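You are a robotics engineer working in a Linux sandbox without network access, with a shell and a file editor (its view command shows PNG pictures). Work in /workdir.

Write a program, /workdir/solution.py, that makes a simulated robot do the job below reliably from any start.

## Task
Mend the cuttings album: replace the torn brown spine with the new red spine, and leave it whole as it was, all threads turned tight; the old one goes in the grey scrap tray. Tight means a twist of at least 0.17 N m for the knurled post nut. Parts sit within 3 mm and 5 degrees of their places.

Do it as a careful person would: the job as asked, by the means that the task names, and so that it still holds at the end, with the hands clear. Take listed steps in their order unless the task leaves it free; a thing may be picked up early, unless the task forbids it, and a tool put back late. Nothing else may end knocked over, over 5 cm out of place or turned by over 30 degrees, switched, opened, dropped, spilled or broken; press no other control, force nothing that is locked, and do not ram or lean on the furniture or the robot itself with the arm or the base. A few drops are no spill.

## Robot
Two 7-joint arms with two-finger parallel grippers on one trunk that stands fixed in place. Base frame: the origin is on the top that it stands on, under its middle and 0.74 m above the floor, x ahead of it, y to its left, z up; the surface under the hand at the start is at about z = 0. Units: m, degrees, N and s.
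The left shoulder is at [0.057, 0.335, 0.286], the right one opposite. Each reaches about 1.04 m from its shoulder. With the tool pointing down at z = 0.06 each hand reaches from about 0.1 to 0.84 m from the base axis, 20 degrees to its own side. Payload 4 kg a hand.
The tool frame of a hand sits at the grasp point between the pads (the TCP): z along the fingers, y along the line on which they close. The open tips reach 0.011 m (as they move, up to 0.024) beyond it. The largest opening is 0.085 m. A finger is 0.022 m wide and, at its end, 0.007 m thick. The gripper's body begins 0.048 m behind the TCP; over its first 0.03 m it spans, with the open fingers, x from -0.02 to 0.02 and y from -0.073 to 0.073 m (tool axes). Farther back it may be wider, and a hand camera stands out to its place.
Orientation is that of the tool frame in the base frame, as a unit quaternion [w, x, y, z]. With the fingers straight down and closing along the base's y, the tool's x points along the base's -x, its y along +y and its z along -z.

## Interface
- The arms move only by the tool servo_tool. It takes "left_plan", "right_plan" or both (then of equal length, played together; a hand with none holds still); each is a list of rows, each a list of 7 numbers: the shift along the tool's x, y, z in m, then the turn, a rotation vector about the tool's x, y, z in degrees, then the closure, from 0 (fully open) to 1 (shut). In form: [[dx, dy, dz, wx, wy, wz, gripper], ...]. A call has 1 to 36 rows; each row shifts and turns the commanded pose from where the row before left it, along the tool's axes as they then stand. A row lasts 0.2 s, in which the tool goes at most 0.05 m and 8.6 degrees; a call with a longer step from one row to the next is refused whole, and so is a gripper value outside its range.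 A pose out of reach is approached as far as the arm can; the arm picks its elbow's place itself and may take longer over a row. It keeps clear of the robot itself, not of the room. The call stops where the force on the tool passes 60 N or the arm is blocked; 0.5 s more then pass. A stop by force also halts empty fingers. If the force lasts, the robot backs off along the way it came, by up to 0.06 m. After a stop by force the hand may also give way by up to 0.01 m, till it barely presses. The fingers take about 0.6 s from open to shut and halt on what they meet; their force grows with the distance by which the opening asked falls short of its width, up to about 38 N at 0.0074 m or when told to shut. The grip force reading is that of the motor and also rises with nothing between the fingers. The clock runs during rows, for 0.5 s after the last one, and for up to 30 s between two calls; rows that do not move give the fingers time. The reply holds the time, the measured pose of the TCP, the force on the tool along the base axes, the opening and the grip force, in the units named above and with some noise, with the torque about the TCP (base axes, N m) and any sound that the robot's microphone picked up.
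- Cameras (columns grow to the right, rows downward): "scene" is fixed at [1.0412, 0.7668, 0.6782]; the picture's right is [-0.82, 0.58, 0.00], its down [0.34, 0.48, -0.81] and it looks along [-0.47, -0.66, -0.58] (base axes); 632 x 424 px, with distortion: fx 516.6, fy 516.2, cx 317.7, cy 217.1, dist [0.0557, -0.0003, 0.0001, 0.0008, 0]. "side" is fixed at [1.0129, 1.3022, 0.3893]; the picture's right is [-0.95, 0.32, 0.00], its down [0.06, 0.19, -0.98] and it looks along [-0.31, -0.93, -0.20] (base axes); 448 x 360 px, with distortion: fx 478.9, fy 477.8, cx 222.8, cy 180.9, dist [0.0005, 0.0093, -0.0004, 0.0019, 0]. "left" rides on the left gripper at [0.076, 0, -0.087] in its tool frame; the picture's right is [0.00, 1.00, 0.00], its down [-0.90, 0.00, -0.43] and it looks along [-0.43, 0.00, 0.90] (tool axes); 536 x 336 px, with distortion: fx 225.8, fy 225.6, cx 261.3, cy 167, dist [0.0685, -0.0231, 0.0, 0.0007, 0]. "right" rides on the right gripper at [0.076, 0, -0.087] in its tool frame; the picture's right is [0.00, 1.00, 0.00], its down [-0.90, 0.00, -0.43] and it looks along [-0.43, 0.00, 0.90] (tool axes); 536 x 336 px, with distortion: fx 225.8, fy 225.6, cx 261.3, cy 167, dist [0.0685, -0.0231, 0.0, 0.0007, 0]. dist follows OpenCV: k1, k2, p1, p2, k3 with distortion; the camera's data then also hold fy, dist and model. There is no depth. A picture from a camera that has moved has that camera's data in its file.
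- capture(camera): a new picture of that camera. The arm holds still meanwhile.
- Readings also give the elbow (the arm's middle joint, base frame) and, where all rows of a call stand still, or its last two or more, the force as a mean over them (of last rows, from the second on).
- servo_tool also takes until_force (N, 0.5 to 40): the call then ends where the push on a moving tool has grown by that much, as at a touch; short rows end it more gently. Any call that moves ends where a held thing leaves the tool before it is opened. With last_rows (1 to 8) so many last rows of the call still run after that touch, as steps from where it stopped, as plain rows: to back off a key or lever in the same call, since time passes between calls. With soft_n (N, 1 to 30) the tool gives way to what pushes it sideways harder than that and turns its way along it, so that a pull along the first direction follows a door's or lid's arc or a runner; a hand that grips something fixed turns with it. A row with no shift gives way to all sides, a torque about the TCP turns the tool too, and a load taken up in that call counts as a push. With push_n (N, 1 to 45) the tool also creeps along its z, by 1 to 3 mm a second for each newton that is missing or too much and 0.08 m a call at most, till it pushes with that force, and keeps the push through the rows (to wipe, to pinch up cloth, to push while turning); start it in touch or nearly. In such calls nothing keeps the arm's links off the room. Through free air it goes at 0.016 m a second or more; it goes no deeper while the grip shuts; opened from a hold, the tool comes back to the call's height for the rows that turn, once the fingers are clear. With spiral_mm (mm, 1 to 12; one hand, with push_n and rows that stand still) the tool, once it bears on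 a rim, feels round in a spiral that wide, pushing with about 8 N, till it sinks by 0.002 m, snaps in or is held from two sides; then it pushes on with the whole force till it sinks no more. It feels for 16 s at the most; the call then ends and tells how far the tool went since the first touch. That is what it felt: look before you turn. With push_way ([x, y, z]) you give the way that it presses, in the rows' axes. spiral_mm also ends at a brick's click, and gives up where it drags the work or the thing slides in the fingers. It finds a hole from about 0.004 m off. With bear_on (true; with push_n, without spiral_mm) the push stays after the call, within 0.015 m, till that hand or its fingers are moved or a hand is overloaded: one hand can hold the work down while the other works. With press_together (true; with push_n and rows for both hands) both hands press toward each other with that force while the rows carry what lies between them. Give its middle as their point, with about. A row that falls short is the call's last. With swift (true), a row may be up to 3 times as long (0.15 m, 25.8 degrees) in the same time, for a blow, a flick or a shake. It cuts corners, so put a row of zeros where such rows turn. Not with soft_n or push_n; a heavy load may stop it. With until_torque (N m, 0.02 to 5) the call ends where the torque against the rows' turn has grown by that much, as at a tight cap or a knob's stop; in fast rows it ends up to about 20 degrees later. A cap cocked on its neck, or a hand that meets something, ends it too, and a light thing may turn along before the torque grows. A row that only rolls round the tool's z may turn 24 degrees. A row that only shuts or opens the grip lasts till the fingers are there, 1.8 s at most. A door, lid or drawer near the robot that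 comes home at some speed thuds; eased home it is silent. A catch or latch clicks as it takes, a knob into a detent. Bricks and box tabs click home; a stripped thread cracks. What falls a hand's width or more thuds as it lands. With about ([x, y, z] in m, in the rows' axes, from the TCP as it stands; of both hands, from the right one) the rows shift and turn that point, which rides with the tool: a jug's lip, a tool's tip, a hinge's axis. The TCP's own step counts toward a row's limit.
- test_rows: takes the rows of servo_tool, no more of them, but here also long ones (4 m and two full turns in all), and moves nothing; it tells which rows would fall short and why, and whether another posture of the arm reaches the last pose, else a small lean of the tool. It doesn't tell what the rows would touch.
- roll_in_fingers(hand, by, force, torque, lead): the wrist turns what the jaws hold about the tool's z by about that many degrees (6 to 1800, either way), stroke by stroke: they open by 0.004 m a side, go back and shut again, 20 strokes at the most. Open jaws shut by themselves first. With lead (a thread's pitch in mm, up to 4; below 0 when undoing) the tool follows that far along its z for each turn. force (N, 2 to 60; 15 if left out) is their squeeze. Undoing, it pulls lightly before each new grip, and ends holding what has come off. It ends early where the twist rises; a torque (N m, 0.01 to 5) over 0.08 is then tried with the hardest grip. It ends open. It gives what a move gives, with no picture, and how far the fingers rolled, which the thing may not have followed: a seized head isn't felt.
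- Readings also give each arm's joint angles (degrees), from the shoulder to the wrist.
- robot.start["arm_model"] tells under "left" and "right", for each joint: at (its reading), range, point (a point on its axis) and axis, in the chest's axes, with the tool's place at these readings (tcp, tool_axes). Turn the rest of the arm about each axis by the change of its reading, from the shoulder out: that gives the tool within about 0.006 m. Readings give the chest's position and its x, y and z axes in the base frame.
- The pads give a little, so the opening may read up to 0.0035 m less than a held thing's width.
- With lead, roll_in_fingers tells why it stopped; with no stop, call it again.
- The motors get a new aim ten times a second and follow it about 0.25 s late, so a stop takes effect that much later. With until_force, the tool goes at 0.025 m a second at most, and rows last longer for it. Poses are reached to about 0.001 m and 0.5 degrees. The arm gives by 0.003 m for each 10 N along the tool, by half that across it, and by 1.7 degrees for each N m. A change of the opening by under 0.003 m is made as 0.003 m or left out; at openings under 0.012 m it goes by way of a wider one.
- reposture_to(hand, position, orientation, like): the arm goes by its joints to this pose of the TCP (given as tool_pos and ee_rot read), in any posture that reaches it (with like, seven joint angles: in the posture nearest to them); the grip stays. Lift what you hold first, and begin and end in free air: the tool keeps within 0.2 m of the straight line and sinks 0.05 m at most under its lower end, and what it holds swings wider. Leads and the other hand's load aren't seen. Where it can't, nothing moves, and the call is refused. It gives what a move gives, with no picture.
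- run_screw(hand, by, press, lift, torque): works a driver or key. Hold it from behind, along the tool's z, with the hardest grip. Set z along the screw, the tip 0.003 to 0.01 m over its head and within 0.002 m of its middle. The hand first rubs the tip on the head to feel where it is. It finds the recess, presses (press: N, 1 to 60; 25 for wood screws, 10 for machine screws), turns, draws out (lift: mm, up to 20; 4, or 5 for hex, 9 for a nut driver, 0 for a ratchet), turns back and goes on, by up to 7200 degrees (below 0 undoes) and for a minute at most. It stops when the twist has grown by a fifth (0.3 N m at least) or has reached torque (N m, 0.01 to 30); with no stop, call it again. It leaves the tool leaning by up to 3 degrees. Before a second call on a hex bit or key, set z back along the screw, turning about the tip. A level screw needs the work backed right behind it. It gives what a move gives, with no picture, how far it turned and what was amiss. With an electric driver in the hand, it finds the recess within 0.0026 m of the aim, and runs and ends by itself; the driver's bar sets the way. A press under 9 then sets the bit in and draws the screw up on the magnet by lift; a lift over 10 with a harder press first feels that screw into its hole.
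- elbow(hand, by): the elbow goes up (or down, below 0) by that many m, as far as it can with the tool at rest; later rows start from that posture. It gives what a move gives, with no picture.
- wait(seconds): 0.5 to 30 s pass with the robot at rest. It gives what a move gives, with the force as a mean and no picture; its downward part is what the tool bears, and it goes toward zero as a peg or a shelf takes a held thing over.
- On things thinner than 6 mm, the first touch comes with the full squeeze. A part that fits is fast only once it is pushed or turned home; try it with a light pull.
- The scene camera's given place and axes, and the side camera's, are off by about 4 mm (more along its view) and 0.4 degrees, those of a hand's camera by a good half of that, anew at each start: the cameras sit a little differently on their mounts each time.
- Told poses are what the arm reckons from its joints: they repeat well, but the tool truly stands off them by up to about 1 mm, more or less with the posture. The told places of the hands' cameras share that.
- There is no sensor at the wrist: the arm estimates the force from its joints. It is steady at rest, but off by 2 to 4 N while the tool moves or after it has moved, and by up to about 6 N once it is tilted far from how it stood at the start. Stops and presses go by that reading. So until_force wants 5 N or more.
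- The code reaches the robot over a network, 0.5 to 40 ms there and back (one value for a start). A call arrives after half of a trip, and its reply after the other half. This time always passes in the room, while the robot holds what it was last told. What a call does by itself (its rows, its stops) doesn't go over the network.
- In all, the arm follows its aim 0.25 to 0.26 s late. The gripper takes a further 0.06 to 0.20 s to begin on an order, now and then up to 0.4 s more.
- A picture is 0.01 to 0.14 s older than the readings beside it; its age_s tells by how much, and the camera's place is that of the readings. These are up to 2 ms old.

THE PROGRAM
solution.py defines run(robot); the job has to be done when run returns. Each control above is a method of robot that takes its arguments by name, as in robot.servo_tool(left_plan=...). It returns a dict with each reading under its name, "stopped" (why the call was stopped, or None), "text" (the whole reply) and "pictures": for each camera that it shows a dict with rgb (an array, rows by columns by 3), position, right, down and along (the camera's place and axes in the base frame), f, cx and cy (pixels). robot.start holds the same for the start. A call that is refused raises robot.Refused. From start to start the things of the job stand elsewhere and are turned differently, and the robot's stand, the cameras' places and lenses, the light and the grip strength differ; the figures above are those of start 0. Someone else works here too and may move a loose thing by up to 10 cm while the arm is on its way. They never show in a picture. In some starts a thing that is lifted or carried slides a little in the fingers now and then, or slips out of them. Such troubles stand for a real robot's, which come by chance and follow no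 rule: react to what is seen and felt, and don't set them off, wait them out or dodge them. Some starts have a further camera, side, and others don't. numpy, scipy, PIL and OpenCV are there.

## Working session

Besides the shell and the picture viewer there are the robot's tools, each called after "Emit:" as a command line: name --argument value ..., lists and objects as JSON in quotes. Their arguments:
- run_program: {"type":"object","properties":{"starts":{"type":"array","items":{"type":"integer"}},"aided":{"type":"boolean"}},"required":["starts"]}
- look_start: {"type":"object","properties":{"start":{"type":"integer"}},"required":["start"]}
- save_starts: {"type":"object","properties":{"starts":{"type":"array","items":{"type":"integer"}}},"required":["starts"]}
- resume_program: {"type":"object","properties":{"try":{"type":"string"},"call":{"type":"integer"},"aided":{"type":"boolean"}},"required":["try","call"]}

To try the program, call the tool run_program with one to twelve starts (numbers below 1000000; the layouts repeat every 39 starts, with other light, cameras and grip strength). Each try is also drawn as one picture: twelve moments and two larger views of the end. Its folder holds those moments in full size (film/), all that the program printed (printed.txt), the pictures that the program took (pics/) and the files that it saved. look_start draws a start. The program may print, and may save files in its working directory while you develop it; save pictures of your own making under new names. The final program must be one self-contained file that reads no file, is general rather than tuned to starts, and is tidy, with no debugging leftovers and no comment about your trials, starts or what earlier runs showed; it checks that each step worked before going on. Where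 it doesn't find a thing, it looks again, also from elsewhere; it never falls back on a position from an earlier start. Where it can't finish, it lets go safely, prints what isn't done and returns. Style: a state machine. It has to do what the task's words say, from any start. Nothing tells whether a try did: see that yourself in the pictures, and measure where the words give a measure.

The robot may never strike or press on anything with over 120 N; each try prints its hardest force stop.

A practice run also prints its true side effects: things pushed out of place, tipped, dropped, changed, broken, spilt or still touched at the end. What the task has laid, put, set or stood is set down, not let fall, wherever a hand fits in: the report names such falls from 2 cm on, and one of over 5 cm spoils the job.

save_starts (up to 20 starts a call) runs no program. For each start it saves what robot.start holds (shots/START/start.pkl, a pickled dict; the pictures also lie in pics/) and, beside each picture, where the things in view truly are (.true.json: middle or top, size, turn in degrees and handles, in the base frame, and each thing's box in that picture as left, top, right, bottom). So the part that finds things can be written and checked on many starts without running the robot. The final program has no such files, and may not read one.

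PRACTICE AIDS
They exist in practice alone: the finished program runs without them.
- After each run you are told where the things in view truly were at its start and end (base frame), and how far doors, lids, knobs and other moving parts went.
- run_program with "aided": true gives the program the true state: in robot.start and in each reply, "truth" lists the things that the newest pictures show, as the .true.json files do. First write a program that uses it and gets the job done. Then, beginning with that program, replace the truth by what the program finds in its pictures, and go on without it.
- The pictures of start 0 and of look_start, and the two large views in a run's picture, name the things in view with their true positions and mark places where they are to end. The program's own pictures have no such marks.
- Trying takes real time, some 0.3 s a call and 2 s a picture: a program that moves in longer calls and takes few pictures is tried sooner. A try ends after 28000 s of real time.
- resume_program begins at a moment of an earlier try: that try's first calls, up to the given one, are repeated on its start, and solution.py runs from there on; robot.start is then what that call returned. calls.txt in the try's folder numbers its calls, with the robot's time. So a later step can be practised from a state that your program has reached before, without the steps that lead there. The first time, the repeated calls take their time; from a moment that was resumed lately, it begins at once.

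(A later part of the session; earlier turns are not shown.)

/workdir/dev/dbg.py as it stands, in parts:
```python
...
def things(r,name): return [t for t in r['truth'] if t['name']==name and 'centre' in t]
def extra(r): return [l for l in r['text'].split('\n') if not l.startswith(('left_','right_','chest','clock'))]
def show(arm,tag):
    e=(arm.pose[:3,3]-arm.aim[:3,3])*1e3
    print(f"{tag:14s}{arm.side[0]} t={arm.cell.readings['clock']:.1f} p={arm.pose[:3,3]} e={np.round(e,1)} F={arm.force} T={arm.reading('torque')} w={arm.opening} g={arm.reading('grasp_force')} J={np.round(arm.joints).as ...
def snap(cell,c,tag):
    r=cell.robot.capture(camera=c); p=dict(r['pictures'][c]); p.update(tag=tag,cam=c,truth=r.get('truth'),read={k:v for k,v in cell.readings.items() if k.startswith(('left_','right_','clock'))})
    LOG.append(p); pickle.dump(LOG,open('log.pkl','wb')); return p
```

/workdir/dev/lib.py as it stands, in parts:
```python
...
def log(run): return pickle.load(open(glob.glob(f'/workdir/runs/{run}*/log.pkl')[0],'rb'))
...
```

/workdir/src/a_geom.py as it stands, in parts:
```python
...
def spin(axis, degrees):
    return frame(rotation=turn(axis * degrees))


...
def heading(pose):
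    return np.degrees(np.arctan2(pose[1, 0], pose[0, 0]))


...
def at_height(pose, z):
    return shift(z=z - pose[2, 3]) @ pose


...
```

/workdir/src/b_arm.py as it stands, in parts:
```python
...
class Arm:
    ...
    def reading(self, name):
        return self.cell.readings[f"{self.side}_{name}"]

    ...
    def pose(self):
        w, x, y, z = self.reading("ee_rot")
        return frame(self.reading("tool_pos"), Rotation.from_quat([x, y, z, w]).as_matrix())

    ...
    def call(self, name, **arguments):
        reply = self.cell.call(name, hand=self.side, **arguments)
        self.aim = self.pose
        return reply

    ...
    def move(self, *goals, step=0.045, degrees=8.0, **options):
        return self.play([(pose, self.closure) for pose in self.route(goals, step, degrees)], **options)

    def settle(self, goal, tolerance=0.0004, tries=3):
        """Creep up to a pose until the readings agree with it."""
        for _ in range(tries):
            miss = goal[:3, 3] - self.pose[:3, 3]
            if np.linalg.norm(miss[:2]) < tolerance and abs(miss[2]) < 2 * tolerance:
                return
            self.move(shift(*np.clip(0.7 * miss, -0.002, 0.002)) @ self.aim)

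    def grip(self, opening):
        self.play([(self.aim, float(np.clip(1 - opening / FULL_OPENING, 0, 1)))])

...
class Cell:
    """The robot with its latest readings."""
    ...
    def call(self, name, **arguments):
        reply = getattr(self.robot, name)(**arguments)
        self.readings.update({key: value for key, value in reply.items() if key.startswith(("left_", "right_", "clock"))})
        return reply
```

```bash
cd /workdir && cat dev/lib.py dev/dbg.py dev/truth.py dev/e3.py dev/e4.py
```

```text
import glob,pickle,sys,os
for f in sorted(glob.glob('/workdir/src/*.py')): exec(compile(open(f).read(),f,'exec'))
sys.path.insert(0,'/workdir/dev')
from truth import *
from PIL import Image,ImageDraw
np.set_printoptions(precision=4,suppress=True,linewidth=170)
def log(run): return pickle.load(open(glob.glob(f'/workdir/runs/{run}*/log.pkl')[0],'rb'))
def ortho(v,F,xr,yr,res):
    xs=np.arange(xr[0],xr[1],res); ys=np.arange(yr[1],yr[0],-res)
    P=np.stack([*np.meshgrid(xs,ys),np.zeros((len(ys),len(xs)))],-1)
    return v.sample(v.project(apply(F,P))).clip(0,255).astype(np.uint8)
def ruler(im,xr,yr,res,step=0.01):
    im=Image.fromarray(im); d=ImageDraw.Draw(im)
    for x in np.arange(np.ceil(xr[0]/step)*step,xr[1],step):
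        u=(x-xr[0])/res; d.line([(u,0),(u,8)],fill='cyan'); d.text((u+2,8),'%d'%round(x*1e3),fill='cyan')
    for y in np.arange(np.ceil(yr[0]/step)*step,yr[1],step):
        u=(yr[1]-y)/res; d.line([(0,u),(8,u)],fill='cyan'); d.text((10,u-5),'%d'%round(y*1e3),fill='cyan')
    return im
def stack(ims,out,vertical=True):
    ims=[i if isinstance(i,Image.Image) else Image.fromarray(i) for i in ims]
    W=max(i.width for i in ims) if vertical else sum(i.width for i in ims); H=sum(i.height for i in ims) if vertical else max(i.height for i in ims)
    M=Image.new('RGB',(W,H)); o=0
    for i in ims: M.paste(i,(0,o) if vertical else (o,0)); o+=i.height if vertical else i.width
    M.save(out)
def true_album(t):
    b=t['brass clamp bar']; k=t['green album block']
    p=(np.array(b['centre'])+apply(shift(*k['centre'])@spin(Z,k['yaw']),[0,-0.066,0]))/2
    return shift(*p[:2],0)@spin(Z,k['yaw'])
def true_red(s):
    th=s['tilt'] if s['centre'][2]<0.015 else -s['tilt']
    return shift(*s['centre'])@spin(Z,s['yaw'])@spin(X,-th)@shift(0,0.002,0.017)
def true_flat(t,z=0): return shift(*t['centre'][:2],z)@spin(Z,t['yaw'])
import pickle,time
np.set_printoptions(precision=4,suppress=True,linewidth=170)
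LOG=[]
def things(r,name): return [t for t in r['truth'] if t['name']==name and 'centre' in t]
def extra(r): return [l for l in r['text'].split('\n') if not l.startswith(('left_','right_','chest','clock'))]
def show(arm,tag):
    e=(arm.pose[:3,3]-arm.aim[:3,3])*1e3
    print(f"{tag:14s}{arm.side[0]} t={arm.cell.readings['clock']:.1f} p={arm.pose[:3,3]} e={np.round(e,1)} F={arm.force} T={arm.reading('torque')} w={arm.opening} g={arm.reading('grasp_force')} J={np.round(arm.joints).astype(int)} sw={arm.chain.swivel(arm.chain.forward(arm.joints)[1]):.0f}")
def snap(cell,c,tag):
    r=cell.robot.capture(camera=c); p=dict(r['pictures'][c]); p.update(tag=tag,cam=c,truth=r.get('truth'),read={k:v for k,v in cell.readings.items() if k.startswith(('left_','right_','clock'))})
    LOG.append(p); pickle.dump(LOG,open('log.pkl','wb')); return p
import json,pickle,numpy as np
def start(s): return pickle.load(open(f'/workdir/shots/{s}/start.pkl','rb'))
def truth(s):
    out={}
    for cam in('scene','side','left','right'):
        for t in json.load(open(f'/workdir/shots/{s}/pics/000_{cam}.true.json'))['things']:
            if 'centre' in t: out.setdefault(t['name'],t)
    return out
def run(robot):
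    cell=Cell(robot); arm=cell.arms['left']; ch=arm.chain
    bar=things(robot.start,'brass clamp bar')[0]; A=shift(*bar['centre'][:2],0)@spin(Z,bar['yaw'])
    def tool(x,y,z,yaw=0): return A@shift(x,y,z)@spin(Z,yaw)@FINGERS_DOWN
    R=cell.arms['right']; R.move(shift(0.40,-0.42,0.3)@FINGERS_DOWN)
    g=tool(0,0.02,0.15,-90); arm.reposture(g,ch.solve(g)); show(arm,'repost'); snap(cell,'left','cal')
    for yaw in (0,90,180):
        g=tool(0,0.05,0.15,yaw); q=ch.solve(g); arm.reposture(g,q); show(arm,'repost'); print(np.round(q)); snap(cell,'left','cal')
    for sgn in (1,-1):
        g=tool(0.075*sgn,0,0.12); q=ch.solve(g); 
        mid=g@spin(Z,-q[6]); q=ch.solve(mid); arm.reposture(mid,q); show(arm,'mid'); arm.grip(0.034)
        top=mid@spin(Z,144); arm.move(top); show(arm,'wound')
        z=0.0552+tip_reach(0.025); top=at_height(top,z); arm.move(top); arm.settle(top); show(arm,'down')
        shut=1-0.019/0.085; opn=1-0.032/0.085
        for k in range(6):
            base=arm.aim; steps=[(base,shut)]
            for i in range(1,13): steps.append((base@spin(Z,-24*i)@shift(z=-0.001*24*i/360),shut))
            end=steps[-1][0]; 
            try: s=arm.play(steps+[(end,shut)])
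            except robot.Refused as e:
                print('refused',e); arm.aim=base; steps=[(base,shut)]+[(base@spin(Z,-24*i),shut) for i in range(1,13)]; end=steps[-1][0]@shift(z=-0.0008); s=arm.play(steps+[(end,shut)])
            show(arm,'stroke'); 
            s2=arm.play([(end,opn)]+[(end@spin(Z,24*i),opn) for i in range(1,13)]); show(arm,' back')
            if s or s2: print(s,s2)
        p=snap(cell,'left','six'); print(things(p,'knurled post nut'),things(p,'green album block'))
        r=arm.call('roll_in_fingers',by=-700,force=20,lead=-1.0); print(extra(r)); show(arm,'rolled')
        arm.closure=shut; arm.move(shift(z=0.02)@arm.aim,step=0.01); snap(cell,'left','lifted'); show(arm,'lifted')
        g=tool(0.075*sgn,0.135,0.10); arm.move(g); show(arm,'carried'); snap(cell,'left','carried')
        arm.move(at_height(g,0.064)); print(arm.move(at_height(g,0.05),step=0.004,until_force=6)); show(arm,'set')
        arm.grip(0.04); arm.move(at_height(g,0.12)); snap(cell,'left','parked')
        arm.call('elbow',by=0.3); show(arm,'elbow')
    for name,w,top,th,y in (('bar',0.018,0.054,0.008,0.102),('strip',0.026,0.046,0.006,0.060)):
        g=tool(0,0,0.10); arm.move(g); snap(cell,'left',name+' on stack'); arm.grip(w+0.012)
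        g=tool(0,0,top-th+0.001+tip_reach(w)); arm.move(g); arm.settle(g); arm.grip(w-0.008); show(arm,name+' gripped'); snap(cell,'left',name+' gripped')
        print(arm.move(shift(z=0.065-top+th)@g,step=0.005)); show(arm,'lifted'); snap(cell,'left',name+' lifted')
        g2=tool(0,y,arm.aim[2,3]); arm.move(g2,step=0.03); snap(cell,'left',name+' carried')
        arm.move(at_height(g2,0.038+tip_reach(w))); print(arm.move(at_height(g2,0.028+tip_reach(w)),step=0.004,until_force=6)); show(arm,'set')
        arm.grip(w+0.010); arm.move(at_height(g2,0.11)); snap(cell,'left',name+' parked')
    g=tool(0,-0.002,0.10); arm.move(g); snap(cell,'left','spine on stack'); arm.grip(0.056)
    g=tool(0,-0.002,0.033+tip_reach(0.044)); arm.move(g); arm.settle(g); arm.grip(0.035); show(arm,'spine gripped'); snap(cell,'left','spine gripped')
    print(arm.move(shift(z=0.033)@g,step=0.005)); show(arm,'lifted'); snap(cell,'left','spine lifted'); snap(cell,'scene','spine lifted')
    arm.move(shift(z=0.02)@A@shift(y=-0.06)@inverse(A)@arm.aim); snap(cell,'left','bare'); show(arm,'away')
    R.move(A@shift(-0.12,0.06,0.09)@spin(Z,-30)@FINGERS_DOWN); p=snap(cell,'right','bare')
def run(robot):
    cell=Cell(robot); arm=cell.arms['left']; ch=arm.chain; R=cell.arms['right']
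    bar=things(robot.start,'brass clamp bar')[0]; A=shift(*bar['centre'][:2],0)@spin(Z,bar['yaw'])
    tr=things(robot.start,'grey scrap tray')[0]; T=shift(*tr['centre'][:2],0)@spin(Z,tr['yaw'])
    R.move(T@shift(0,0.05,0.2)@spin(Z,-90)@FINGERS_DOWN); snap(cell,'right','tray')
    for yaw in (-90,0):
        g=A@shift(0,0.07,0.17)@spin(Z,yaw)@FINGERS_DOWN; arm.move(g); snap(cell,'left','album'); show(arm,'album')
    s=things(robot.start,'new red spine')[0]; th=s['tilt'] if s['centre'][2]<0.015 else -s['tilt']
    S=shift(*s['centre'])@spin(Z,s['yaw'])@spin(X,-th)@shift(0,0.002,0.017)
    flip=0 if s['yaw']>0 else 180
    base=shift(*S[:2,3],0)@spin(Z,s['yaw']+flip)
    for yaw in (-90,0):
        arm.move(base@shift(0,0,0.17)@spin(Z,yaw)@FINGERS_DOWN); snap(cell,'left','red')
    delta=max(0,th-33)
    def G(t): return S@shift(0,0.020,0)@spin(X,delta)@shift(0,-0.022,-t+tip_reach(0.044))@spin(Z,flip)@FINGERS_DOWN
    arm.grip(0.054); arm.move(G(-0.05)); snap(cell,'left','red near'); arm.move(G(-0.006)); arm.settle(G(-0.006))
    print('th',th,(arm.move(G(0.007),step=0.003,until_force=6) or '')[:30]); show(arm,'touch')
    print('depth',apply(inverse(G(0)),arm.pose[:3,3])*1e3)
    arm.play([(shift(z=-0.0005)@arm.aim,1-0.049/0.085),(shift(z=-0.0012)@arm.aim,1-0.049/0.085)]); arm.grip(0.034); show(arm,'closed'); print('depth',apply(inverse(G(0)),arm.pose[:3,3])*1e3)
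    snap(cell,'left','closed')
    print(arm.move(shift(z=0.04)@arm.aim,step=0.01)); show(arm,'lifted'); p=snap(cell,'left','lifted'); print(things(p,'new red spine'))
    print(arm.move(shift(*arm.aim[:2,3],0.10)@spin(Z,s['yaw']+flip)@FINGERS_DOWN)); show(arm,'level'); p=snap(cell,'left','level'); print(things(p,'new red spine'))
```

View /workdir/start0/pics/000_scene.png

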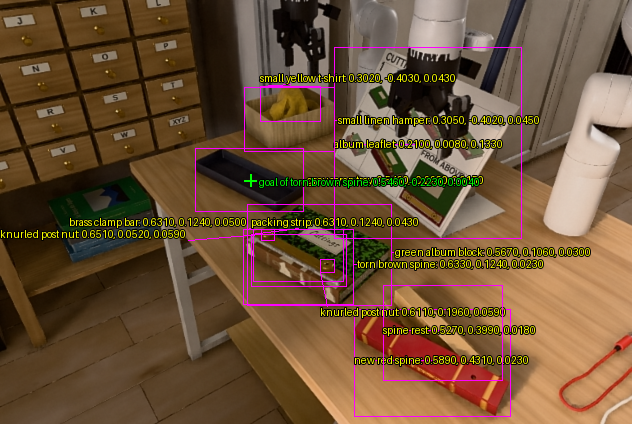

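```bash
cd /workdir && cat tmp/lg.py tmp/grid.py && python3 -c "
import sys; sys.path.insert(0,'dev')
exec(open('dev/lib.py').read())
for r in ['003','004','005','006_start0','006_start14','006_start2/../006_start2','006_start3']:
    try: L=log(r)
    except Exception as e: print(r,e); continue
    print(r,[(i,p['cam'][0],p['tag']) for i,p in enumerate(L)])
"; cat shots/0/pics/000_scene.true.json | head -c 2500
```

```text
import pickle,sys
from PIL import Image,ImageDraw
def lg(path,idx,out,cols=3,k=1.0,box=None):
    L=pickle.load(open(path,'rb')); ims=[Image.fromarray(L[i]['rgb']) for i in idx]
    if box: ims=[i.crop(box) for i in ims]
    W,H=ims[0].size; W=int(W*k);H=int(H*k)
    M=Image.new('RGB',(W*cols,H*((len(ims)+cols-1)//cols)))
    for j,(i,im) in enumerate(zip(idx,ims)):
        im=im.resize((W,H),Image.LANCZOS); ImageDraw.Draw(im).text((3,3),f"{i} {L[i]['tag']}",fill='cyan'); M.paste(im,((j%cols)*W,(j//cols)*H))
    M.save(out)
if __name__=='__main__':
    a=sys.argv; lg(a[1],eval(a[2]),a[3],int(a[4]),float(a[5]),eval(a[6]) if len(a)>6 else None)
import sys
from PIL import Image, ImageDraw
def grid(files,out,cols=2,k=1.5,box=None):
    ims=[Image.open(f).convert('RGB') for f in files]
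    if box: ims=[i.crop(box) for i in ims]
    W,H=ims[0].size; W=int(W*k);H=int(H*k)
    M=Image.new('RGB',(W*cols,H*((len(ims)+cols-1)//cols)))
    for i,(f,im) in enumerate(zip(files,ims)):
        im=im.resize((W,H),Image.LANCZOS); ImageDraw.Draw(im).text((3,3),f.split('/')[-1],fill='yellow')
        M.paste(im,((i%cols)*W,(i//cols)*H))
    M.save(out)
if __name__=='__main__':
    a=sys.argv
    grid(a[4:],a[1],int(a[2]),float(a[3]))
003 [(0, 'l', ''), (1, 'l', ''), (2, 'l', ''), (3, 'l', ''), (4, 'l', ''), (5, 'l', ''), (6, 'l', ''), (7, 'l', ''), (8, 'l', ''), (9, 'l', '')]
004 [(0, 'l', 'nut'), (1, 'l', 'rolled'), (2, 'l', 'rolled'), (3, 'l', 'rolled'), (4, 'l', 'lifted'), (5, 'l', 'parked'), (6, 'l', 'nut'), (7, 'l', 'rolled'), (8, 'l', 'lifted'), (9, 'l', 'parked')]
005 [(0, 'l', 'cal'), (1, 'l', 'cal'), (2, 'l', 'cal'), (3, 'l', 'cal'), (4, 'l', 'six'), (5, 'l', 'lifted'), (6, 'l', 'carried'), (7, 'l', 'parked'), (8, 'l', 'six'), (9, 'l', 'lifted'), (10, 'l', 'carried'), (11, 'l', 'parked'), (12, 'l', 'bar on stack'), (13, 'l', 'bar gripped'), (14, 'l', 'bar lifted'), (15, 'l', 'bar carried'), (16, 'l', 'bar parked'), (17, 'l', 'strip on stack'), (18, 'l', 'strip gripped'), (19, 'l', 'strip lifted'), (20, 'l', 'strip carried'), (21, 'l', 'strip parked'), (22, 'l', 'spine on stack'), (23, 'l', 'spine gripped'), (24, 'l', 'spine lifted'), (25, 's', 'spine lifted'), (26, 'l', 'bare'), (27, 'r', 'bare')]
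006_start0 [(0, 'r', 'tray'), (1, 'l', 'album'), (2, 'l', 'album'), (3, 'l', 'red'), (4, 'l', 'red'), (5, 'l', 'red near'), (6, 'l', 'closed'), (7, 'l', 'lifted'), (8, 'l', 'level')]
006_start14 [(0, 'r', 'tray'), (1, 'l', 'album'), (2, 'l', 'album'), (3, 'l', 'red'), (4, 'l', 'red'), (5, 'l', 'red near'), (6, 'l', 'closed'), (7, 'l', 'lifted'), (8, 'l', 'level')]
006_start2/../006_start2 [(0, 'r', 'tray'), (1, 'l', 'album'), (2, 'l', 'album'), (3, 'l', 'red'), (4, 'l', 'red'), (5, 'l', 'red near'), (6, 'l', 'closed'), (7, 'l', 'lifted'), (8, 'l', 'level')]
006_start3 [(0, 'r', 'tray'), (1, 'l', 'album'), (2, 'l', 'album'), (3, 'l', 'red'), (4, 'l', 'red'), (5, 'l', 'red near'), (6, 'l', 'closed'), (7, 'l', 'lifted'), (8, 'l', 'level')]
{"time_s": 0.0, "things": [{"name": "green album block", "centre": [0.567, 0.106, 0.03], "size": [0.24, 0.17, 0.06], "yaw": 105.0, "tilt": 0, "foot_top_z": [0.0, 0.06], "box": [247, 204, 391, 305]}, {"name": "new red spine", "centre": [0.589, 0.431, 0.023], "size": [0.24, 0.044, 0.034], "yaw": 108.0, "tilt": 17, "foot_top_z": [0.0, 0.045], "box": [354, 309, 510, 416]}, {"name": "packing strip", "centre": [0.631, 0.124, 0.043], "size": [0.22, 0.026, 0.006], "yaw": 105.0, "tilt": 0, "foot_top_z": [0.04, 0.046], "box": [251, 234, 346, 286]}, {"name": "brass clamp bar", "centre": [0.631, 0.124, 0.05], "size": [0.21, 0.018, 0.008], "yaw": 105.0, "tilt": 0, "foot_top_z": [0.046, 0.054], "box": [253, 229, 343, 281]}, {"name": "knurled post nut", "centre": [0.651, 0.052, 0.059], "size": [0.025, 0.025, 0.01], "yaw": 105.0, "tilt": 0, "foot_top_z": [0.054, 0.064], "box": [261, 229, 274, 240]}, {"name": "knurled post nut", "centre": [0.611, 0.196, 0.059], "size": [0.025, 0.025, 0.01], "yaw": 105.0, "tilt": 0, "foot_top_z": [0.054, 0.064], "box": [320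, 259, 334, 272]}, {"name": "torn brown spine", "centre": [0.633, 0.124, 0.023], "size": [0.24, 0.044, 0.034], "yaw": 105.0, "tilt": 0, "foot_top_z": [0.006, 0.04], "box": [243, 229, 353, 304]}, {"name": "grey scrap tray", "top": [0.546, -0.223, 0.004], "size": [0.28, 0.086], "yaw": 105.0}, {"name": "grey scrap tray", "centre": [0.546, -0.223, 0.015], "size": [0.29, 0.095, 0.03], "yaw": 105.0, "tilt": 0, "foot_top_z": [0.0, 0.03], "box": [195, 148, 303, 211]}, {"name": "spine rest", "centre": [0.527, 0.399, 0.018], "size": [0.22, 0.07, 0.035], "yaw": 84.0, "tilt": 0, "foot_top_z": [0.0, 0.035], "box": [383, 285, 502, 380]}, {"name": "album leaflet", "centre": [0.21, 0.008, 0.133], "size": [0.42, 0.193, 0.265], "yaw": 86.0, "tilt": 0, "foot_top_z": [0.0, 0.265], "box": [334, 47, 521, 238]}, {"name": "small yellow t-shirt", "centre": [0.302, -0.403, 0.043], "corners": [[0.205, -0.335, 0.014], [0.249, -0.475, 0.016], [0.399, -0.469, 0.017], [0.366, -0.328, 0.021]], "top_z": 0.133, "own_corners": [[0.365, -0.415, 0.007], [0.286, -0.427, 0.007], [0.279, -0.335, 0.026], [0.357, -0.46, 0.006]], "lies_open": 0.15, "neck": [0.211, -0.349, 0.006], "box": [260, 86, 320, 121]}, {"name": "small linen hamper", "centre": [0.305, -0.402, 0.045], "size": [0.165, 0.215, 0.09], "yaw": 90.0, "tilt": 0, "foot_top_z": [0.0, 0.09], "box": [244, 87, 334, 151]}]}
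```

```bash
cd /workdir && python3 tmp/lg.py runs/005_start6/log.pkl "[0,1,2,3,5,12,14,17,22,24,26,27]" tmp/a.png 3 1.0
```

```text
(no output)
```

View /workdir/tmp/a.png

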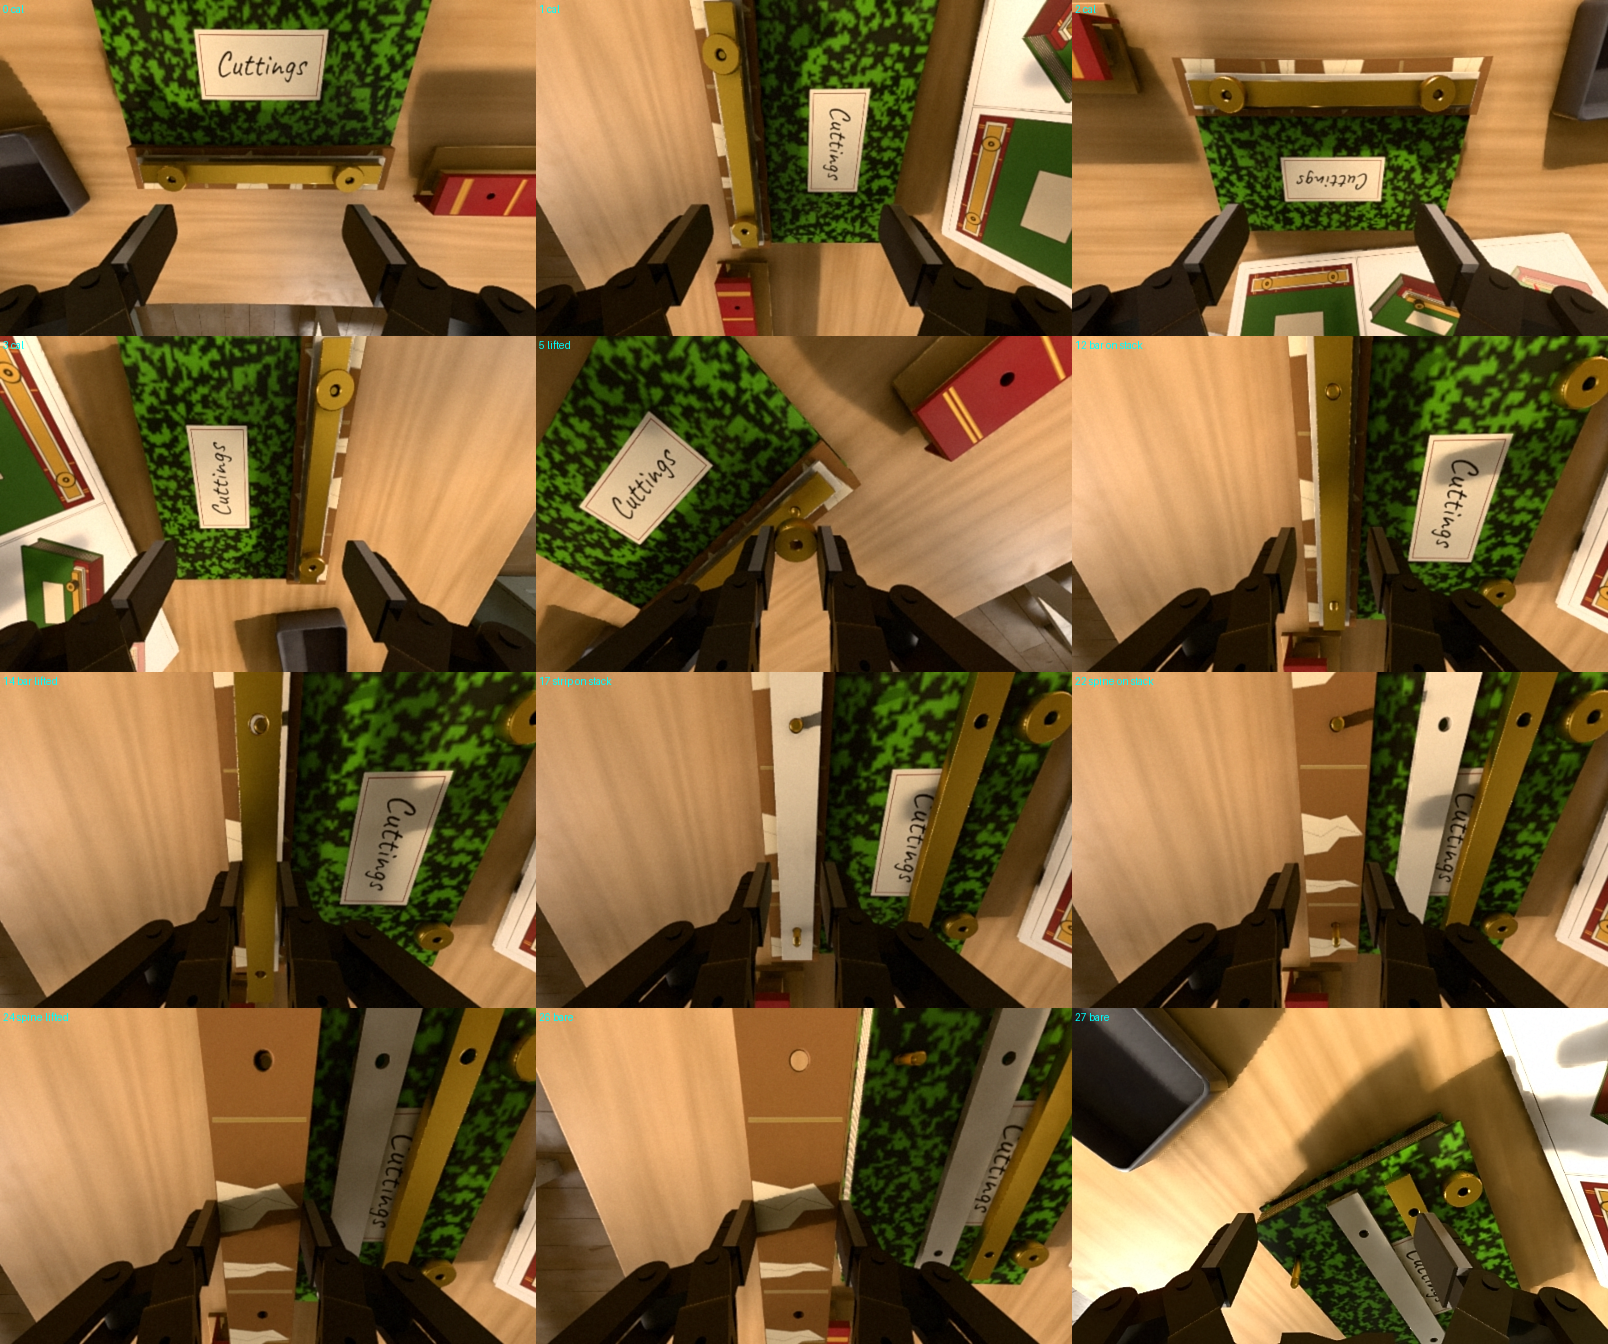

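```bash
cd /workdir && sed -n 1,45p runs/005_start6/calls.txt | cut -c1-170; sed -n 1,30p runs/005_start6/printed.txt | cut -c1-260; ls runs/005_start6
```

```text
1 7.8 s servo_tool
2 10.1 s servo_tool
3 13.5 s reposture_to
4 13.6 s capture
5 18.9 s reposture_to
6 18.9 s capture
7 24.1 s reposture_to
8 24.2 s capture
9 29.5 s reposture_to
10 29.5 s capture
11 36.8 s reposture_to
12 38.0 s servo_tool
13 42.1 s servo_tool
14 42.9 s servo_tool
15 43.6 s servo_tool
16 44.3 s servo_tool
17 45.1 s servo_tool
18 50.0 s servo_tool
19 54.8 s servo_tool
20 59.8 s servo_tool
21 65.1 s servo_tool
22 69.9 s servo_tool
23 74.7 s servo_tool
24 79.6 s servo_tool
25 85.2 s servo_tool
26 90.2 s servo_tool
27 95.7 s servo_tool
28 100.4 s servo_tool
29 105.2 s servo_tool
30 105.2 s capture
31 118.2 s roll_in_fingers
32 119.3 s servo_tool
33 119.4 s capture
34 125.8 s servo_tool
35 125.8 s capture
36 126.7 s servo_tool
37 127.9 s servo_tool
38 128.9 s servo_tool
39 129.8 s servo_tool
40 129.8 s capture
41 132.1 s elbow
42 135.9 s reposture_to
43 136.8 s servo_tool
44 141.0 s servo_tool
45 141.7 s servo_tool
repost        l t=13.5 p=[0.4754 0.1243 0.1499] e=[ 0.4 -0.4 -0.1] F=[1.  0.6 0.9] T=[0.07, -0.18, 0.08] w=0.085 g=0.0 J=[ 12  32 -21  96  14  54 140] sw=13
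repost        l t=18.9 p=[0.445  0.1241 0.1501] e=[-0.  -0.   0.1] F=[-1.   0.3  0.8] T=[0.17, -0.5, 0.09] w=0.085 g=0.2 J=[ 13  29 -21 101  13  52  49] sw=12
[ 13.  29. -21. 101.  13.  52.  49.]
repost        l t=24.1 p=[0.4452 0.1244 0.1501] e=[0.2 0.3 0.1] F=[ 0.1  0.2 -0.2] T=[-0.11, -0.13, -0.04] w=0.085 g=0.0 J=[ 14  29 -19 102  12  51 -40] sw=11
[ 13.  29. -21. 101.  13.  52. -41.]
repost        l t=29.5 p=[0.4451 0.1241 0.1498] e=[ 0.1 -0.  -0.2] F=[-0.1 -1.1  0.6] T=[0.07, -0.06, 0.14] w=0.085 g=0.0 J=[  14   29  -21  102   13   51 -131] sw=12
[  13.   29.  -21.  101.   13.   52. -131.]
mid           l t=36.8 p=[0.494  0.1996 0.1196] e=[ 0.3 -0.4 -0.4] F=[-2.4 -1.4 -0.6] T=[0.13, -0.56, 0.3] w=0.085 g=0.1 J=[  4  34 -19 100  14  48   0] sw=12
wound         l t=42.1 p=[0.4936 0.2005 0.1204] e=[-0.1  0.5  0.4] F=[-1.   0.1  1. ] T=[0.02, -0.25, 0.18] w=0.0335 g=0.0 J=[-17  45 -55 100  43  59 119] sw=38
down          l t=45.1 p=[0.4934 0.2    0.0794] e=[-0.6  0.1  0.2] F=[-0.3 -0.8 -0.2] T=[0.04, -0.17, 0.1] w=0.0335 g=0.0 J=[-15  48 -52 102  46  54 116] sw=38
stroke        l t=50.0 p=[0.4935 0.1996 0.0798] e=[-0.5 -0.3 -0.2] F=[-2.4 -3.3 -2.5] T=[0.34, -0.04, 0.09] w=0.0242 g=16.8 J=[ 55  51  65 104 -53  62 -84] sw=-46
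 back         l t=54.8 p=[0.4948 0.1999 0.0809] e=[0.8 0.  0.9] F=[-0.6 -0.6 -1.4] T=[0.15, -0.22, 0.04] w=0.0316 g=0.1 J=[-22  60 -72 101  62  69 105] sw=58
stroke        l t=59.8 p=[0.4937 0.1998 0.0812] e=[-0.3 -0.1  0.4] F=[-3.   0.3 -4.7] T=[0.19, -0.26, 0.1] w=0.025 g=19.7 J=[ 55  51  65 104 -53  62 -85] sw=-46
 back         l t=65.1 p=[0.4945 0.2007 0.0822] e=[0.5 0.8 1.4] F=[-2.6 -0.6  0.7] T=[0.13, -0.5, 0.31] w=0.032 g=0.0 J=[-22  59 -71 102  61  67 105] sw=57
stroke        l t=69.9 p=[0.4935 0.1998 0.0818] e=[-0.5 -0.1  0.2] F=[-1.4 -1.6 -1.7] T=[0.11, -0.08, 0.23] w=0.0242 g=18.5 J=[ 56  52  66 104 -54  63 -83] sw=-47
 back         l t=74.7 p=[0.4942 0.2005 0.0826] e=[0.2 0.6 1. ] F=[-0.4 -0.2 -1.3] T=[0.06, -0.39, 0.14] w=0.0316 g=0.1 J=[-21  56 -66 101  58  64 108] sw=52
stroke        l t=79.6 p=[0.4938 0.1994 0.0834] e=[-0.2 -0.5  1. ] F=[-3.5  0.1 -3.9] T=[-0.06, -0.41, 0.09] w=0.025 g=19.4 J=[ 57  54  69 104 -56  65 -82] sw=-50
 back         l t=85.2 p=[0.4942 0.2    0.0835] e=[0.2 0.1 1.1] F=[-1.7 -0.4 -1.7] T=[0.0, -0.5, 0.15] w=0.032 g=0.2 J=[-21  56 -67 101  58  64 107] sw=52
stroke        l t=90.2 p=[0.4936 0.1996 0.0846] e=[-0.4 -0.3  1.4] F=[-2.5 -0.4 -3.3] T=[0.02, -0.28, 0.17] w=0.0242 g=18.0 J=[ 56  53  68 104 -55  64 -83] sw=-49
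 back         l t=95.7 p=[0.4938 0.1991 0.0855] e=[-0.2 -0.8  2.3] F=[-0.1 -1.5  0.7] T=[0.34, -0.15, 0.1] w=0.0316 g=0.0 J=[-22  59 -71 101  61  68 105] sw=57
stroke        l t=100.4 p=[0.4936 0.1992 0.0861] e=[-0.4 -0.7  2.1] F=[-1.5  0.2 -3.6] T=[0.29, -0.29, 0.35] w=0.025 g=19.1 J=[ 57  54  71 104 -57  66 -82] sw=-52
 back         l t=105.2 p=[0.4938 0.1994 0.0869] e=[-0.2 -0.5  2.9] F=[-0.2 -0.2  1. ] T=[0.05, -0.18, 0.28] w=0.032 g=0.1 J=[-22  59 -71 101  60  68 106] sw=57
[{'name': 'knurled post nut', 'centre': [0.496, 0.049, 0.059], 'size': [0.025, 0.025, 0.01], 'yaw': 91.0, 'tilt': 0, 'foot_top_z': [0.054, 0.064]}, {'name': 'knurled post nut', 'centre': [0.493, 0.199, 0.064], 'size': [0.025, 0.025, 0.01], 'yaw': -1.0, 'tilt':
['fingers rolled: -310.0', 'strokes: 2', 'stopped: it has come off its thread and is still held']
rolled        l t=118.2 p=[0.4943 0.1994 0.0921] e=[0. 0. 0.] F=[-0.7 -0.3 -0.3] T=[0.18, -0.24, 0.12] w=0.025 g=33.4 J=[  26   35   14  103  -11   44 -143] sw=-7
lifted        l t=119.3 p=[0.494  0.1998 0.1125] e=[-0.3  0.4  0.4] F=[-0.4 -0.3 -1.1] T=[0.25, -0.14, 0.14] w=0.025 g=20.2 J=[  26   33   14  102  -11   47 -144] sw=-7
carried       l t=125.8 p=[0.3585 0.198  0.101 ] e=[-0.2  0.4  1. ] F=[ 0.  -1.2  0.8] T=[0.41, -0.12, 0.09] w=0.025 g=20.1 J=[-12  31 -48 124  37  40  27] sw=25
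stopped in row 3 (left hand): the force on the tool changed by as much as was asked; the commanded pose now lies on the row's line, as far along as the tool got
set           l t=127.9 p=[0.3585 0.198  0.06  ] e=[0. 0. 0.] F=[-1.5  0.   0.2] T=[0.08, -0.32, 0.19] w=0.025 g=19.8 J=[ -6  35 -41 127  44  33  21] sw=24
elbow         l t=132.1 p=[0.3585 0.197  0.12  ] e=[0. 0. 0.] F=[-1.3 -0.3 -1.1] T=[0.09, -0.54, 0.05] w=0.0398 g=0.0 J=[ 19  20  -6 124   4  36  61] sw=3
calls.txt
film
film.png
log.pkl
pics
printed.txt
solution.py
```

```bash
cd /workdir && cat > dev/e5.py <<'EOF'
def run(robot):
    cell=Cell(robot); arm=cell.arms['left']; ch=arm.chain
    arm.closure=1-0.019/0.085
    def nut(tag):
        p=snap(cell,'left',tag); n=things(p,'knurled post nut'); print('   nut',[(t['centre'],t['yaw'],t['tilt']) for t in n if t['centre'][1]>0.15], [(t['centre'],t['yaw']) for t in things(p,'green album block')])
    show(arm,'begin'); nut('begin')
    g=arm.aim.copy(); g[:2,3]=[0.4938,0.1995]; g=at_height(g,0.092); arm.move(g); arm.settle(g); show(arm,'above'); nut('above')
    print(arm.move(at_height(arm.aim,0.082),step=0.002,until_force=6)); show(arm,'touch'); nut('touch')
    r=arm.call('roll_in_fingers',by=300,force=15,lead=1.0); print(extra(r)); show(arm,'rolled'); nut('rolled')
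    r=arm.call('roll_in_fingers',by=1800,force=15,lead=1.0,torque=0.25); print(extra(r)); show(arm,'rolled'); nut('rolled')
    r=arm.call('roll_in_fingers',by=1800,force=15,lead=1.0,torque=0.25); print(extra(r)); show(arm,'rolled'); nut('rolled')
EOF
cat src/a_geom.py src/b_arm.py dev/dbg.py dev/e5.py > solution.py
```

```text
(no output)
```

Emit:
resume_program --try "005_start6" --call 32 --aided true

```text
start 6: the program ran to its end; ended at 270 s after 11 calls; force stops 0; side effects: none; picture: runs/007_start6/film.png
truly, at the start (base frame, m): green album block middle [0.429, 0.124, 0.03], turned 91.0 degrees; new red spine middle [0.519, 0.417, 0.026], turned 91.0 degrees; packing strip middle [0.495, 0.125, 0.043], turned 91.0 degrees; brass clamp bar middle [0.495, 0.125, 0.05], turned 91.0 degrees; knurled post nut middle [0.496, 0.05, 0.059], turned 91.0 degrees; knurled post nut middle [0.494, 0.2, 0.059], turned 91.0 degrees; torn brown spine middle [0.497, 0.125, 0.023], turned 91.0 degrees; grey scrap tray top [0.538, -0.222, 0.004], turned 99.0 degrees; grey scrap tray middle [0.538, -0.222, 0.015], turned 99.0 degrees; album leaflet middle [0.197, 0.027, 0.133], turned 98.0 degrees; spine rest middle [0.517, 0.417, 0.018], turned 91.0 degrees; small yellow t-shirt middle [0.302, -0.403, 0.043], its own corners (two of the hem, then the upper outer ends) [[0.364, -0.415, 0.007], [0.285, -0.428, 0.007], [0.278, -0.335, 0.026], [0.357, -0.46, 0.006]], the middle of its top edge [0.211, -0.349, 0.006], 15% lying open; small linen hamper middle [0.305, -0.402, 0.045], turned 90.0 degrees
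truly, at the end (base frame, m): green album block middle [0.429, 0.124, 0.03], turned 91.0 degrees; new red spine middle [0.519, 0.417, 0.026], turned 91.0 degrees; packing strip middle [0.495, 0.125, 0.043], turned 91.0 degrees; brass clamp bar middle [0.495, 0.125, 0.05], turned 91.0 degrees; knurled post nut middle [0.496, 0.05, 0.059], turned 91.0 degrees; knurled post nut middle [0.494, 0.2, 0.059], turned -173.0 degrees; torn brown spine middle [0.497, 0.125, 0.023], turned 91.0 degrees; grey scrap tray top [0.538, -0.222, 0.004], turned 99.0 degrees; spine rest middle [0.517, 0.417, 0.018], turned 91.0 degrees; small yellow t-shirt middle [0.302, -0.403, 0.043], its own corners (two of the hem, then the upper outer ends) [[0.364, -0.415, 0.007], [0.285, -0.428, 0.007], [0.278, -0.335, 0.026], [0.357, -0.46, 0.006]], the middle of its top edge [0.211, -0.349, 0.006], 15% lying open; small linen hamper middle [0.305, -0.402, 0.045], turned 90.0 degrees; album leaflet middle [0.197, 0.027, 0.133], turned 98.0 degrees; birch parts tray middle [0.46, 0.24, -0.259], turned 90.0 degrees; grey scrap tray middle [0.538, -0.222, 0.015], turned 99.0 degrees; walnut parts tray middle [0.43, -0.005, -0.259], turned 90.0 degrees; red patch lead middle [0.394, 0.599, 0.003]
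begin         l t=119.3 p=[0.494  0.2    0.1125] e=[0. 0. 0.] F=[-0.4 -0.3 -1.1] T=[0.25, -0.14, 0.14] w=0.025 g=20.5 J=[  26   33   14  102  -11   47 -144] sw=-7
   nut [([0.494, 0.2, 0.089], -52.0, 0)] [([0.429, 0.123, 0.03], 91.0)]
above         l t=120.1 p=[0.4937 0.1994 0.0915] e=[-0.1 -0.1 -0.5] F=[-1.1 -0.4  0.7] T=[0.13, -0.47, 0.11] w=0.025 g=20.4 J=[  26   35   14  103  -11   44 -143] sw=-7
   nut [([0.494, 0.2, 0.069], -52.0, 0)] [([0.429, 0.123, 0.03], 91.0)]
stopped in row 5 (left hand): the force on the tool changed by as much as was asked; the commanded pose now lies on the row's line, as far along as the tool got
touch         l t=121.7 p=[0.4938 0.1991 0.0871] e=[0. 0. 0.] F=[-0.4 -0.1  1.5] T=[0.02, -0.38, 0.16] w=0.025 g=20.3 J=[  26   35   14  103  -12   43 -143] sw=-7
   nut [([0.494, 0.199, 0.064], -52.0, 0)] [([0.429, 0.123, 0.03], 91.0)]
['fingers rolled: 300.0', 'strokes: 2']
rolled        l t=133.2 p=[0.4938 0.1993 0.0861] e=[0. 0. 0.] F=[-1.  -0.4 -0.3] T=[0.08, -0.55, 0.12] w=0.0371 g=0.1 J=[-14  46 -49 102  43  53 109] sw=35
   nut [([0.494, 0.199, 0.063], 7.0, 0)] [([0.429, 0.123, 0.03], 91.0)]
['fingers rolled: 780.0', 'strokes: 5']
rolled        l t=192.5 p=[0.4937 0.1994 0.0839] e=[0. 0. 0.] F=[ 0.1 -0.8  0.1] T=[0.18, -0.17, 0.24] w=0.0371 g=0.0 J=[-18  50 -57 102  51  57 163] sw=42
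   nut [([0.494, 0.199, 0.061], -55.0, 0)] [([0.429, 0.123, 0.03], 91.0)]
['fingers rolled: 811.0', 'strokes: 7', 'stopped: the twist at the wrist rose to the torque asked for']
rolled        l t=269.9 p=[0.4938 0.2    0.0814] e=[0. 0. 0.] F=[ 1.1 -1.7  0.3] T=[0.17, 0.05, 0.15] w=0.0371 g=0.0 J=[ -1  39 -26 103  24  43  60] sw=18
   nut [([0.494, 0.2, 0.059], -173.0, 0)] [([0.429, 0.124, 0.03], 91.0)]
```

```bash
cd /workdir && tail -12 runs/007_start6/calls.txt; cat > dev/e6.py <<'EOF'
def run(robot):
    cell=Cell(robot); arm=cell.arms['left']; ch=arm.chain
    def nut(tag):
        p=snap(cell,'left',tag); n=things(p,'knurled post nut'); return [(t['centre'][2],t['yaw']) for t in n if t['centre'][1]>0.15], [t['yaw'] for t in things(p,'green album block')]
    def tq(tag):
        r=cell.call('wait',seconds=0.6); print(tag,'Tz',arm.reading('torque')[2],'head %.1f'%heading(arm.pose),'aim %.1f'%heading(arm.aim),nut(tag),[l for l in extra(r) if 'sound' in l.lower()])
    for k in range(3):
        arm.move(arm.aim@spin(Z,4)); tq('free')
    arm.grip(0.0); tq('shut'); show(arm,'shut')
    for k in range(14):
        arm.move(arm.aim@spin(Z,1.5 if k<6 else 6)); tq('turn')
    arm.grip(0.035); tq('open')
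    r=arm.call('roll_in_fingers',by=400,force=15,lead=1.0,torque=2.0); print(extra(r)); print(nut('r'))
EOF
cat src/a_geom.py src/b_arm.py dev/dbg.py dev/e6.py > solution.py
```

```text
32 119.3 s servo_tool
33 119.4 s capture
34 120.1 s servo_tool
35 120.2 s capture
36 121.7 s servo_tool
37 121.8 s capture
38 133.2 s roll_in_fingers
39 133.2 s capture
40 192.5 s roll_in_fingers
41 192.5 s capture
42 269.9 s roll_in_fingers
43 269.9 s capture
```

Emit:
resume_program --try "007_start6" --call 42 --aided true

```text
start 6: the program ran to its end; ended at 334 s after 59 calls; force stops 0; side effects: none; picture: runs/008_start6/film.png
truly, at the start (base frame, m): green album block middle [0.429, 0.124, 0.03], turned 91.0 degrees; new red spine middle [0.519, 0.417, 0.026], turned 91.0 degrees; packing strip middle [0.495, 0.125, 0.043], turned 91.0 degrees; brass clamp bar middle [0.495, 0.125, 0.05], turned 91.0 degrees; knurled post nut middle [0.496, 0.05, 0.059], turned 91.0 degrees; knurled post nut middle [0.494, 0.2, 0.059], turned 91.0 degrees; torn brown spine middle [0.497, 0.125, 0.023], turned 91.0 degrees; grey scrap tray top [0.538, -0.222, 0.004], turned 99.0 degrees; grey scrap tray middle [0.538, -0.222, 0.015], turned 99.0 degrees; album leaflet middle [0.197, 0.027, 0.133], turned 98.0 degrees; spine rest middle [0.517, 0.417, 0.018], turned 91.0 degrees; small yellow t-shirt middle [0.302, -0.403, 0.043], its own corners (two of the hem, then the upper outer ends) [[0.364, -0.415, 0.007], [0.285, -0.428, 0.007], [0.278, -0.335, 0.026], [0.357, -0.46, 0.006]], the middle of its top edge [0.211, -0.349, 0.006], 15% lying open; small linen hamper middle [0.305, -0.402, 0.045], turned 90.0 degrees
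truly, at the end (base frame, m): green album block middle [0.43, 0.124, 0.03], turned 91.0 degrees; new red spine middle [0.519, 0.417, 0.026], turned 91.0 degrees; packing strip middle [0.496, 0.125, 0.043], turned 91.0 degrees; brass clamp bar middle [0.496, 0.125, 0.05], turned 91.0 degrees; knurled post nut middle [0.496, 0.05, 0.059], turned 91.0 degrees; knurled post nut middle [0.495, 0.2, 0.059], turned -174.0 degrees; torn brown spine middle [0.497, 0.125, 0.023], turned 91.0 degrees; grey scrap tray top [0.538, -0.222, 0.004], turned 99.0 degrees; spine rest middle [0.517, 0.417, 0.018], turned 91.0 degrees; small yellow t-shirt middle [0.302, -0.403, 0.043], its own corners (two of the hem, then the upper outer ends) [[0.364, -0.415, 0.007], [0.285, -0.428, 0.007], [0.278, -0.335, 0.026], [0.357, -0.46, 0.006]], the middle of its top edge [0.211, -0.349, 0.006], 15% lying open; small linen hamper middle [0.305, -0.402, 0.045], turned 90.0 degrees; album leaflet middle [0.197, 0.027, 0.133], turned 98.0 degrees; birch parts tray middle [0.46, 0.24, -0.259], turned 90.0 degrees; grey scrap tray middle [0.538, -0.222, 0.015], turned 99.0 degrees; walnut parts tray middle [0.43, -0.005, -0.259], turned 90.0 degrees; red patch lead middle [0.394, 0.599, 0.003]
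free Tz 0.07 head -102.1 aim -102.0 ([(0.059, -173.0)], [91.0]) []
free Tz 0.11 head -106.3 aim -106.0 ([(0.059, -173.0)], [91.0]) []
free Tz 0.28 head -110.4 aim -110.0 ([(0.059, -173.0)], [91.0]) []
shut Tz 0.31 head -110.4 aim -110.0 ([(0.059, -173.0)], [91.0]) []
shut          l t=277.7 p=[0.4939 0.2    0.0819] e=[ 0.1 -0.1  0.5] F=[-0.2 -0.4  0. ] T=[-0.03, -0.3, 0.31] w=0.025 g=32.9 J=[ -3  39 -30 103  27  44  70] sw=20
turn Tz 0.39 head -111.4 aim -111.5 ([(0.059, -173.0)], [91.0]) []
turn Tz 0.4 head -112.8 aim -113.0 ([(0.059, -173.0)], [91.0]) []
turn Tz 0.35 head -114.5 aim -114.5 ([(0.059, -173.0)], [91.0]) []
turn Tz 0.31 head -115.9 aim -116.0 ([(0.059, -173.0)], [91.0]) []
turn Tz 0.35 head -117.3 aim -117.5 ([(0.059, -173.0)], [91.0]) []
turn Tz 0.37 head -118.9 aim -119.0 ([(0.059, -173.0)], [91.0]) []
turn Tz 0.34 head -125.2 aim -125.0 ([(0.059, -173.0)], [91.0]) []
turn Tz 0.66 head -130.5 aim -131.0 ([(0.059, -173.0)], [91.0]) []
turn Tz 0.51 head -136.7 aim -137.0 ([(0.059, -173.0)], [91.0]) []
turn Tz 0.29 head -142.8 aim -143.0 ([(0.059, -173.0)], [91.0]) []
turn Tz 0.17 head -149.1 aim -149.0 ([(0.059, -173.0)], [91.0]) []
turn Tz 0.33 head -155.2 aim -155.0 ([(0.059, -173.0)], [91.0]) []
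turn Tz 0.51 head -160.8 aim -161.0 ([(0.059, -173.0)], [91.0]) []
turn Tz 0.62 head -167.0 aim -167.0 ([(0.059, -174.0)], [91.0]) []
open Tz 0.3 head -167.0 aim -167.0 ([(0.059, -174.0)], [91.0]) []
['fingers rolled: 135.0', 'strokes: 3', 'stopped: it turns too hard, or the strokes slip, at about 0.56 N m']
([(0.059, -174.0)], [91.0])
```

```bash
cd /workdir && cat > dev/e7.py <<'EOF'
def run(robot):
    cell=Cell(robot); arm=cell.arms['left']; ch=arm.chain
    arm.closure=1-0.019/0.085
    def nut(tag):
        p=snap(cell,'left',tag); n=things(p,'knurled post nut'); return [(t['centre'],t['yaw'],t['tilt']) for t in n if t['centre'][1]>0.15]
    g=arm.aim.copy()
    for off in ((0.003,0),(0,0.003),(0.002,0),(0,-0.002),(0.0012,0),(0,0.0012),(0,0)):
        g[:2,3]=np.array([0.4938,0.1995])+off; g=at_height(g,0.092); arm.move(g); arm.settle(g)
        s=arm.move(at_height(arm.aim,0.082),step=0.002,until_force=6); print(off,(s or '')[:20],arm.pose[:3,3],arm.force,nut('t'))
        arm.move(at_height(arm.aim,0.092)); print('   up',arm.pose[:3,3],arm.force,nut('u'))
    g[:2,3]=np.array([0.4938,0.1995])+(0.0014,0); g=at_height(g,0.092); arm.move(g); arm.settle(g)
    s=arm.move(at_height(arm.aim,0.082),step=0.002,until_force=6); show(arm,'touch')
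    r=arm.call('roll_in_fingers',by=1500,force=15,lead=1.0); print(extra(r)); show(arm,'rolled'); print(nut('rolled'))
    r=arm.call('roll_in_fingers',by=900,force=15,lead=1.0); print(extra(r)); show(arm,'rolled'); print(nut('rolled'))
    r=arm.call('roll_in_fingers',by=300,force=15,lead=1.0,torque=0.35); print(extra(r)); show(arm,'rolled'); print(nut('rolled'))
    r=arm.call('roll_in_fingers',by=-1500,force=20); print(extra(r)); show(arm,'rolled'); print(nut('rolled'))
EOF
cat src/a_geom.py src/b_arm.py dev/dbg.py dev/e7.py > solution.py
```

```text
(no output)
```

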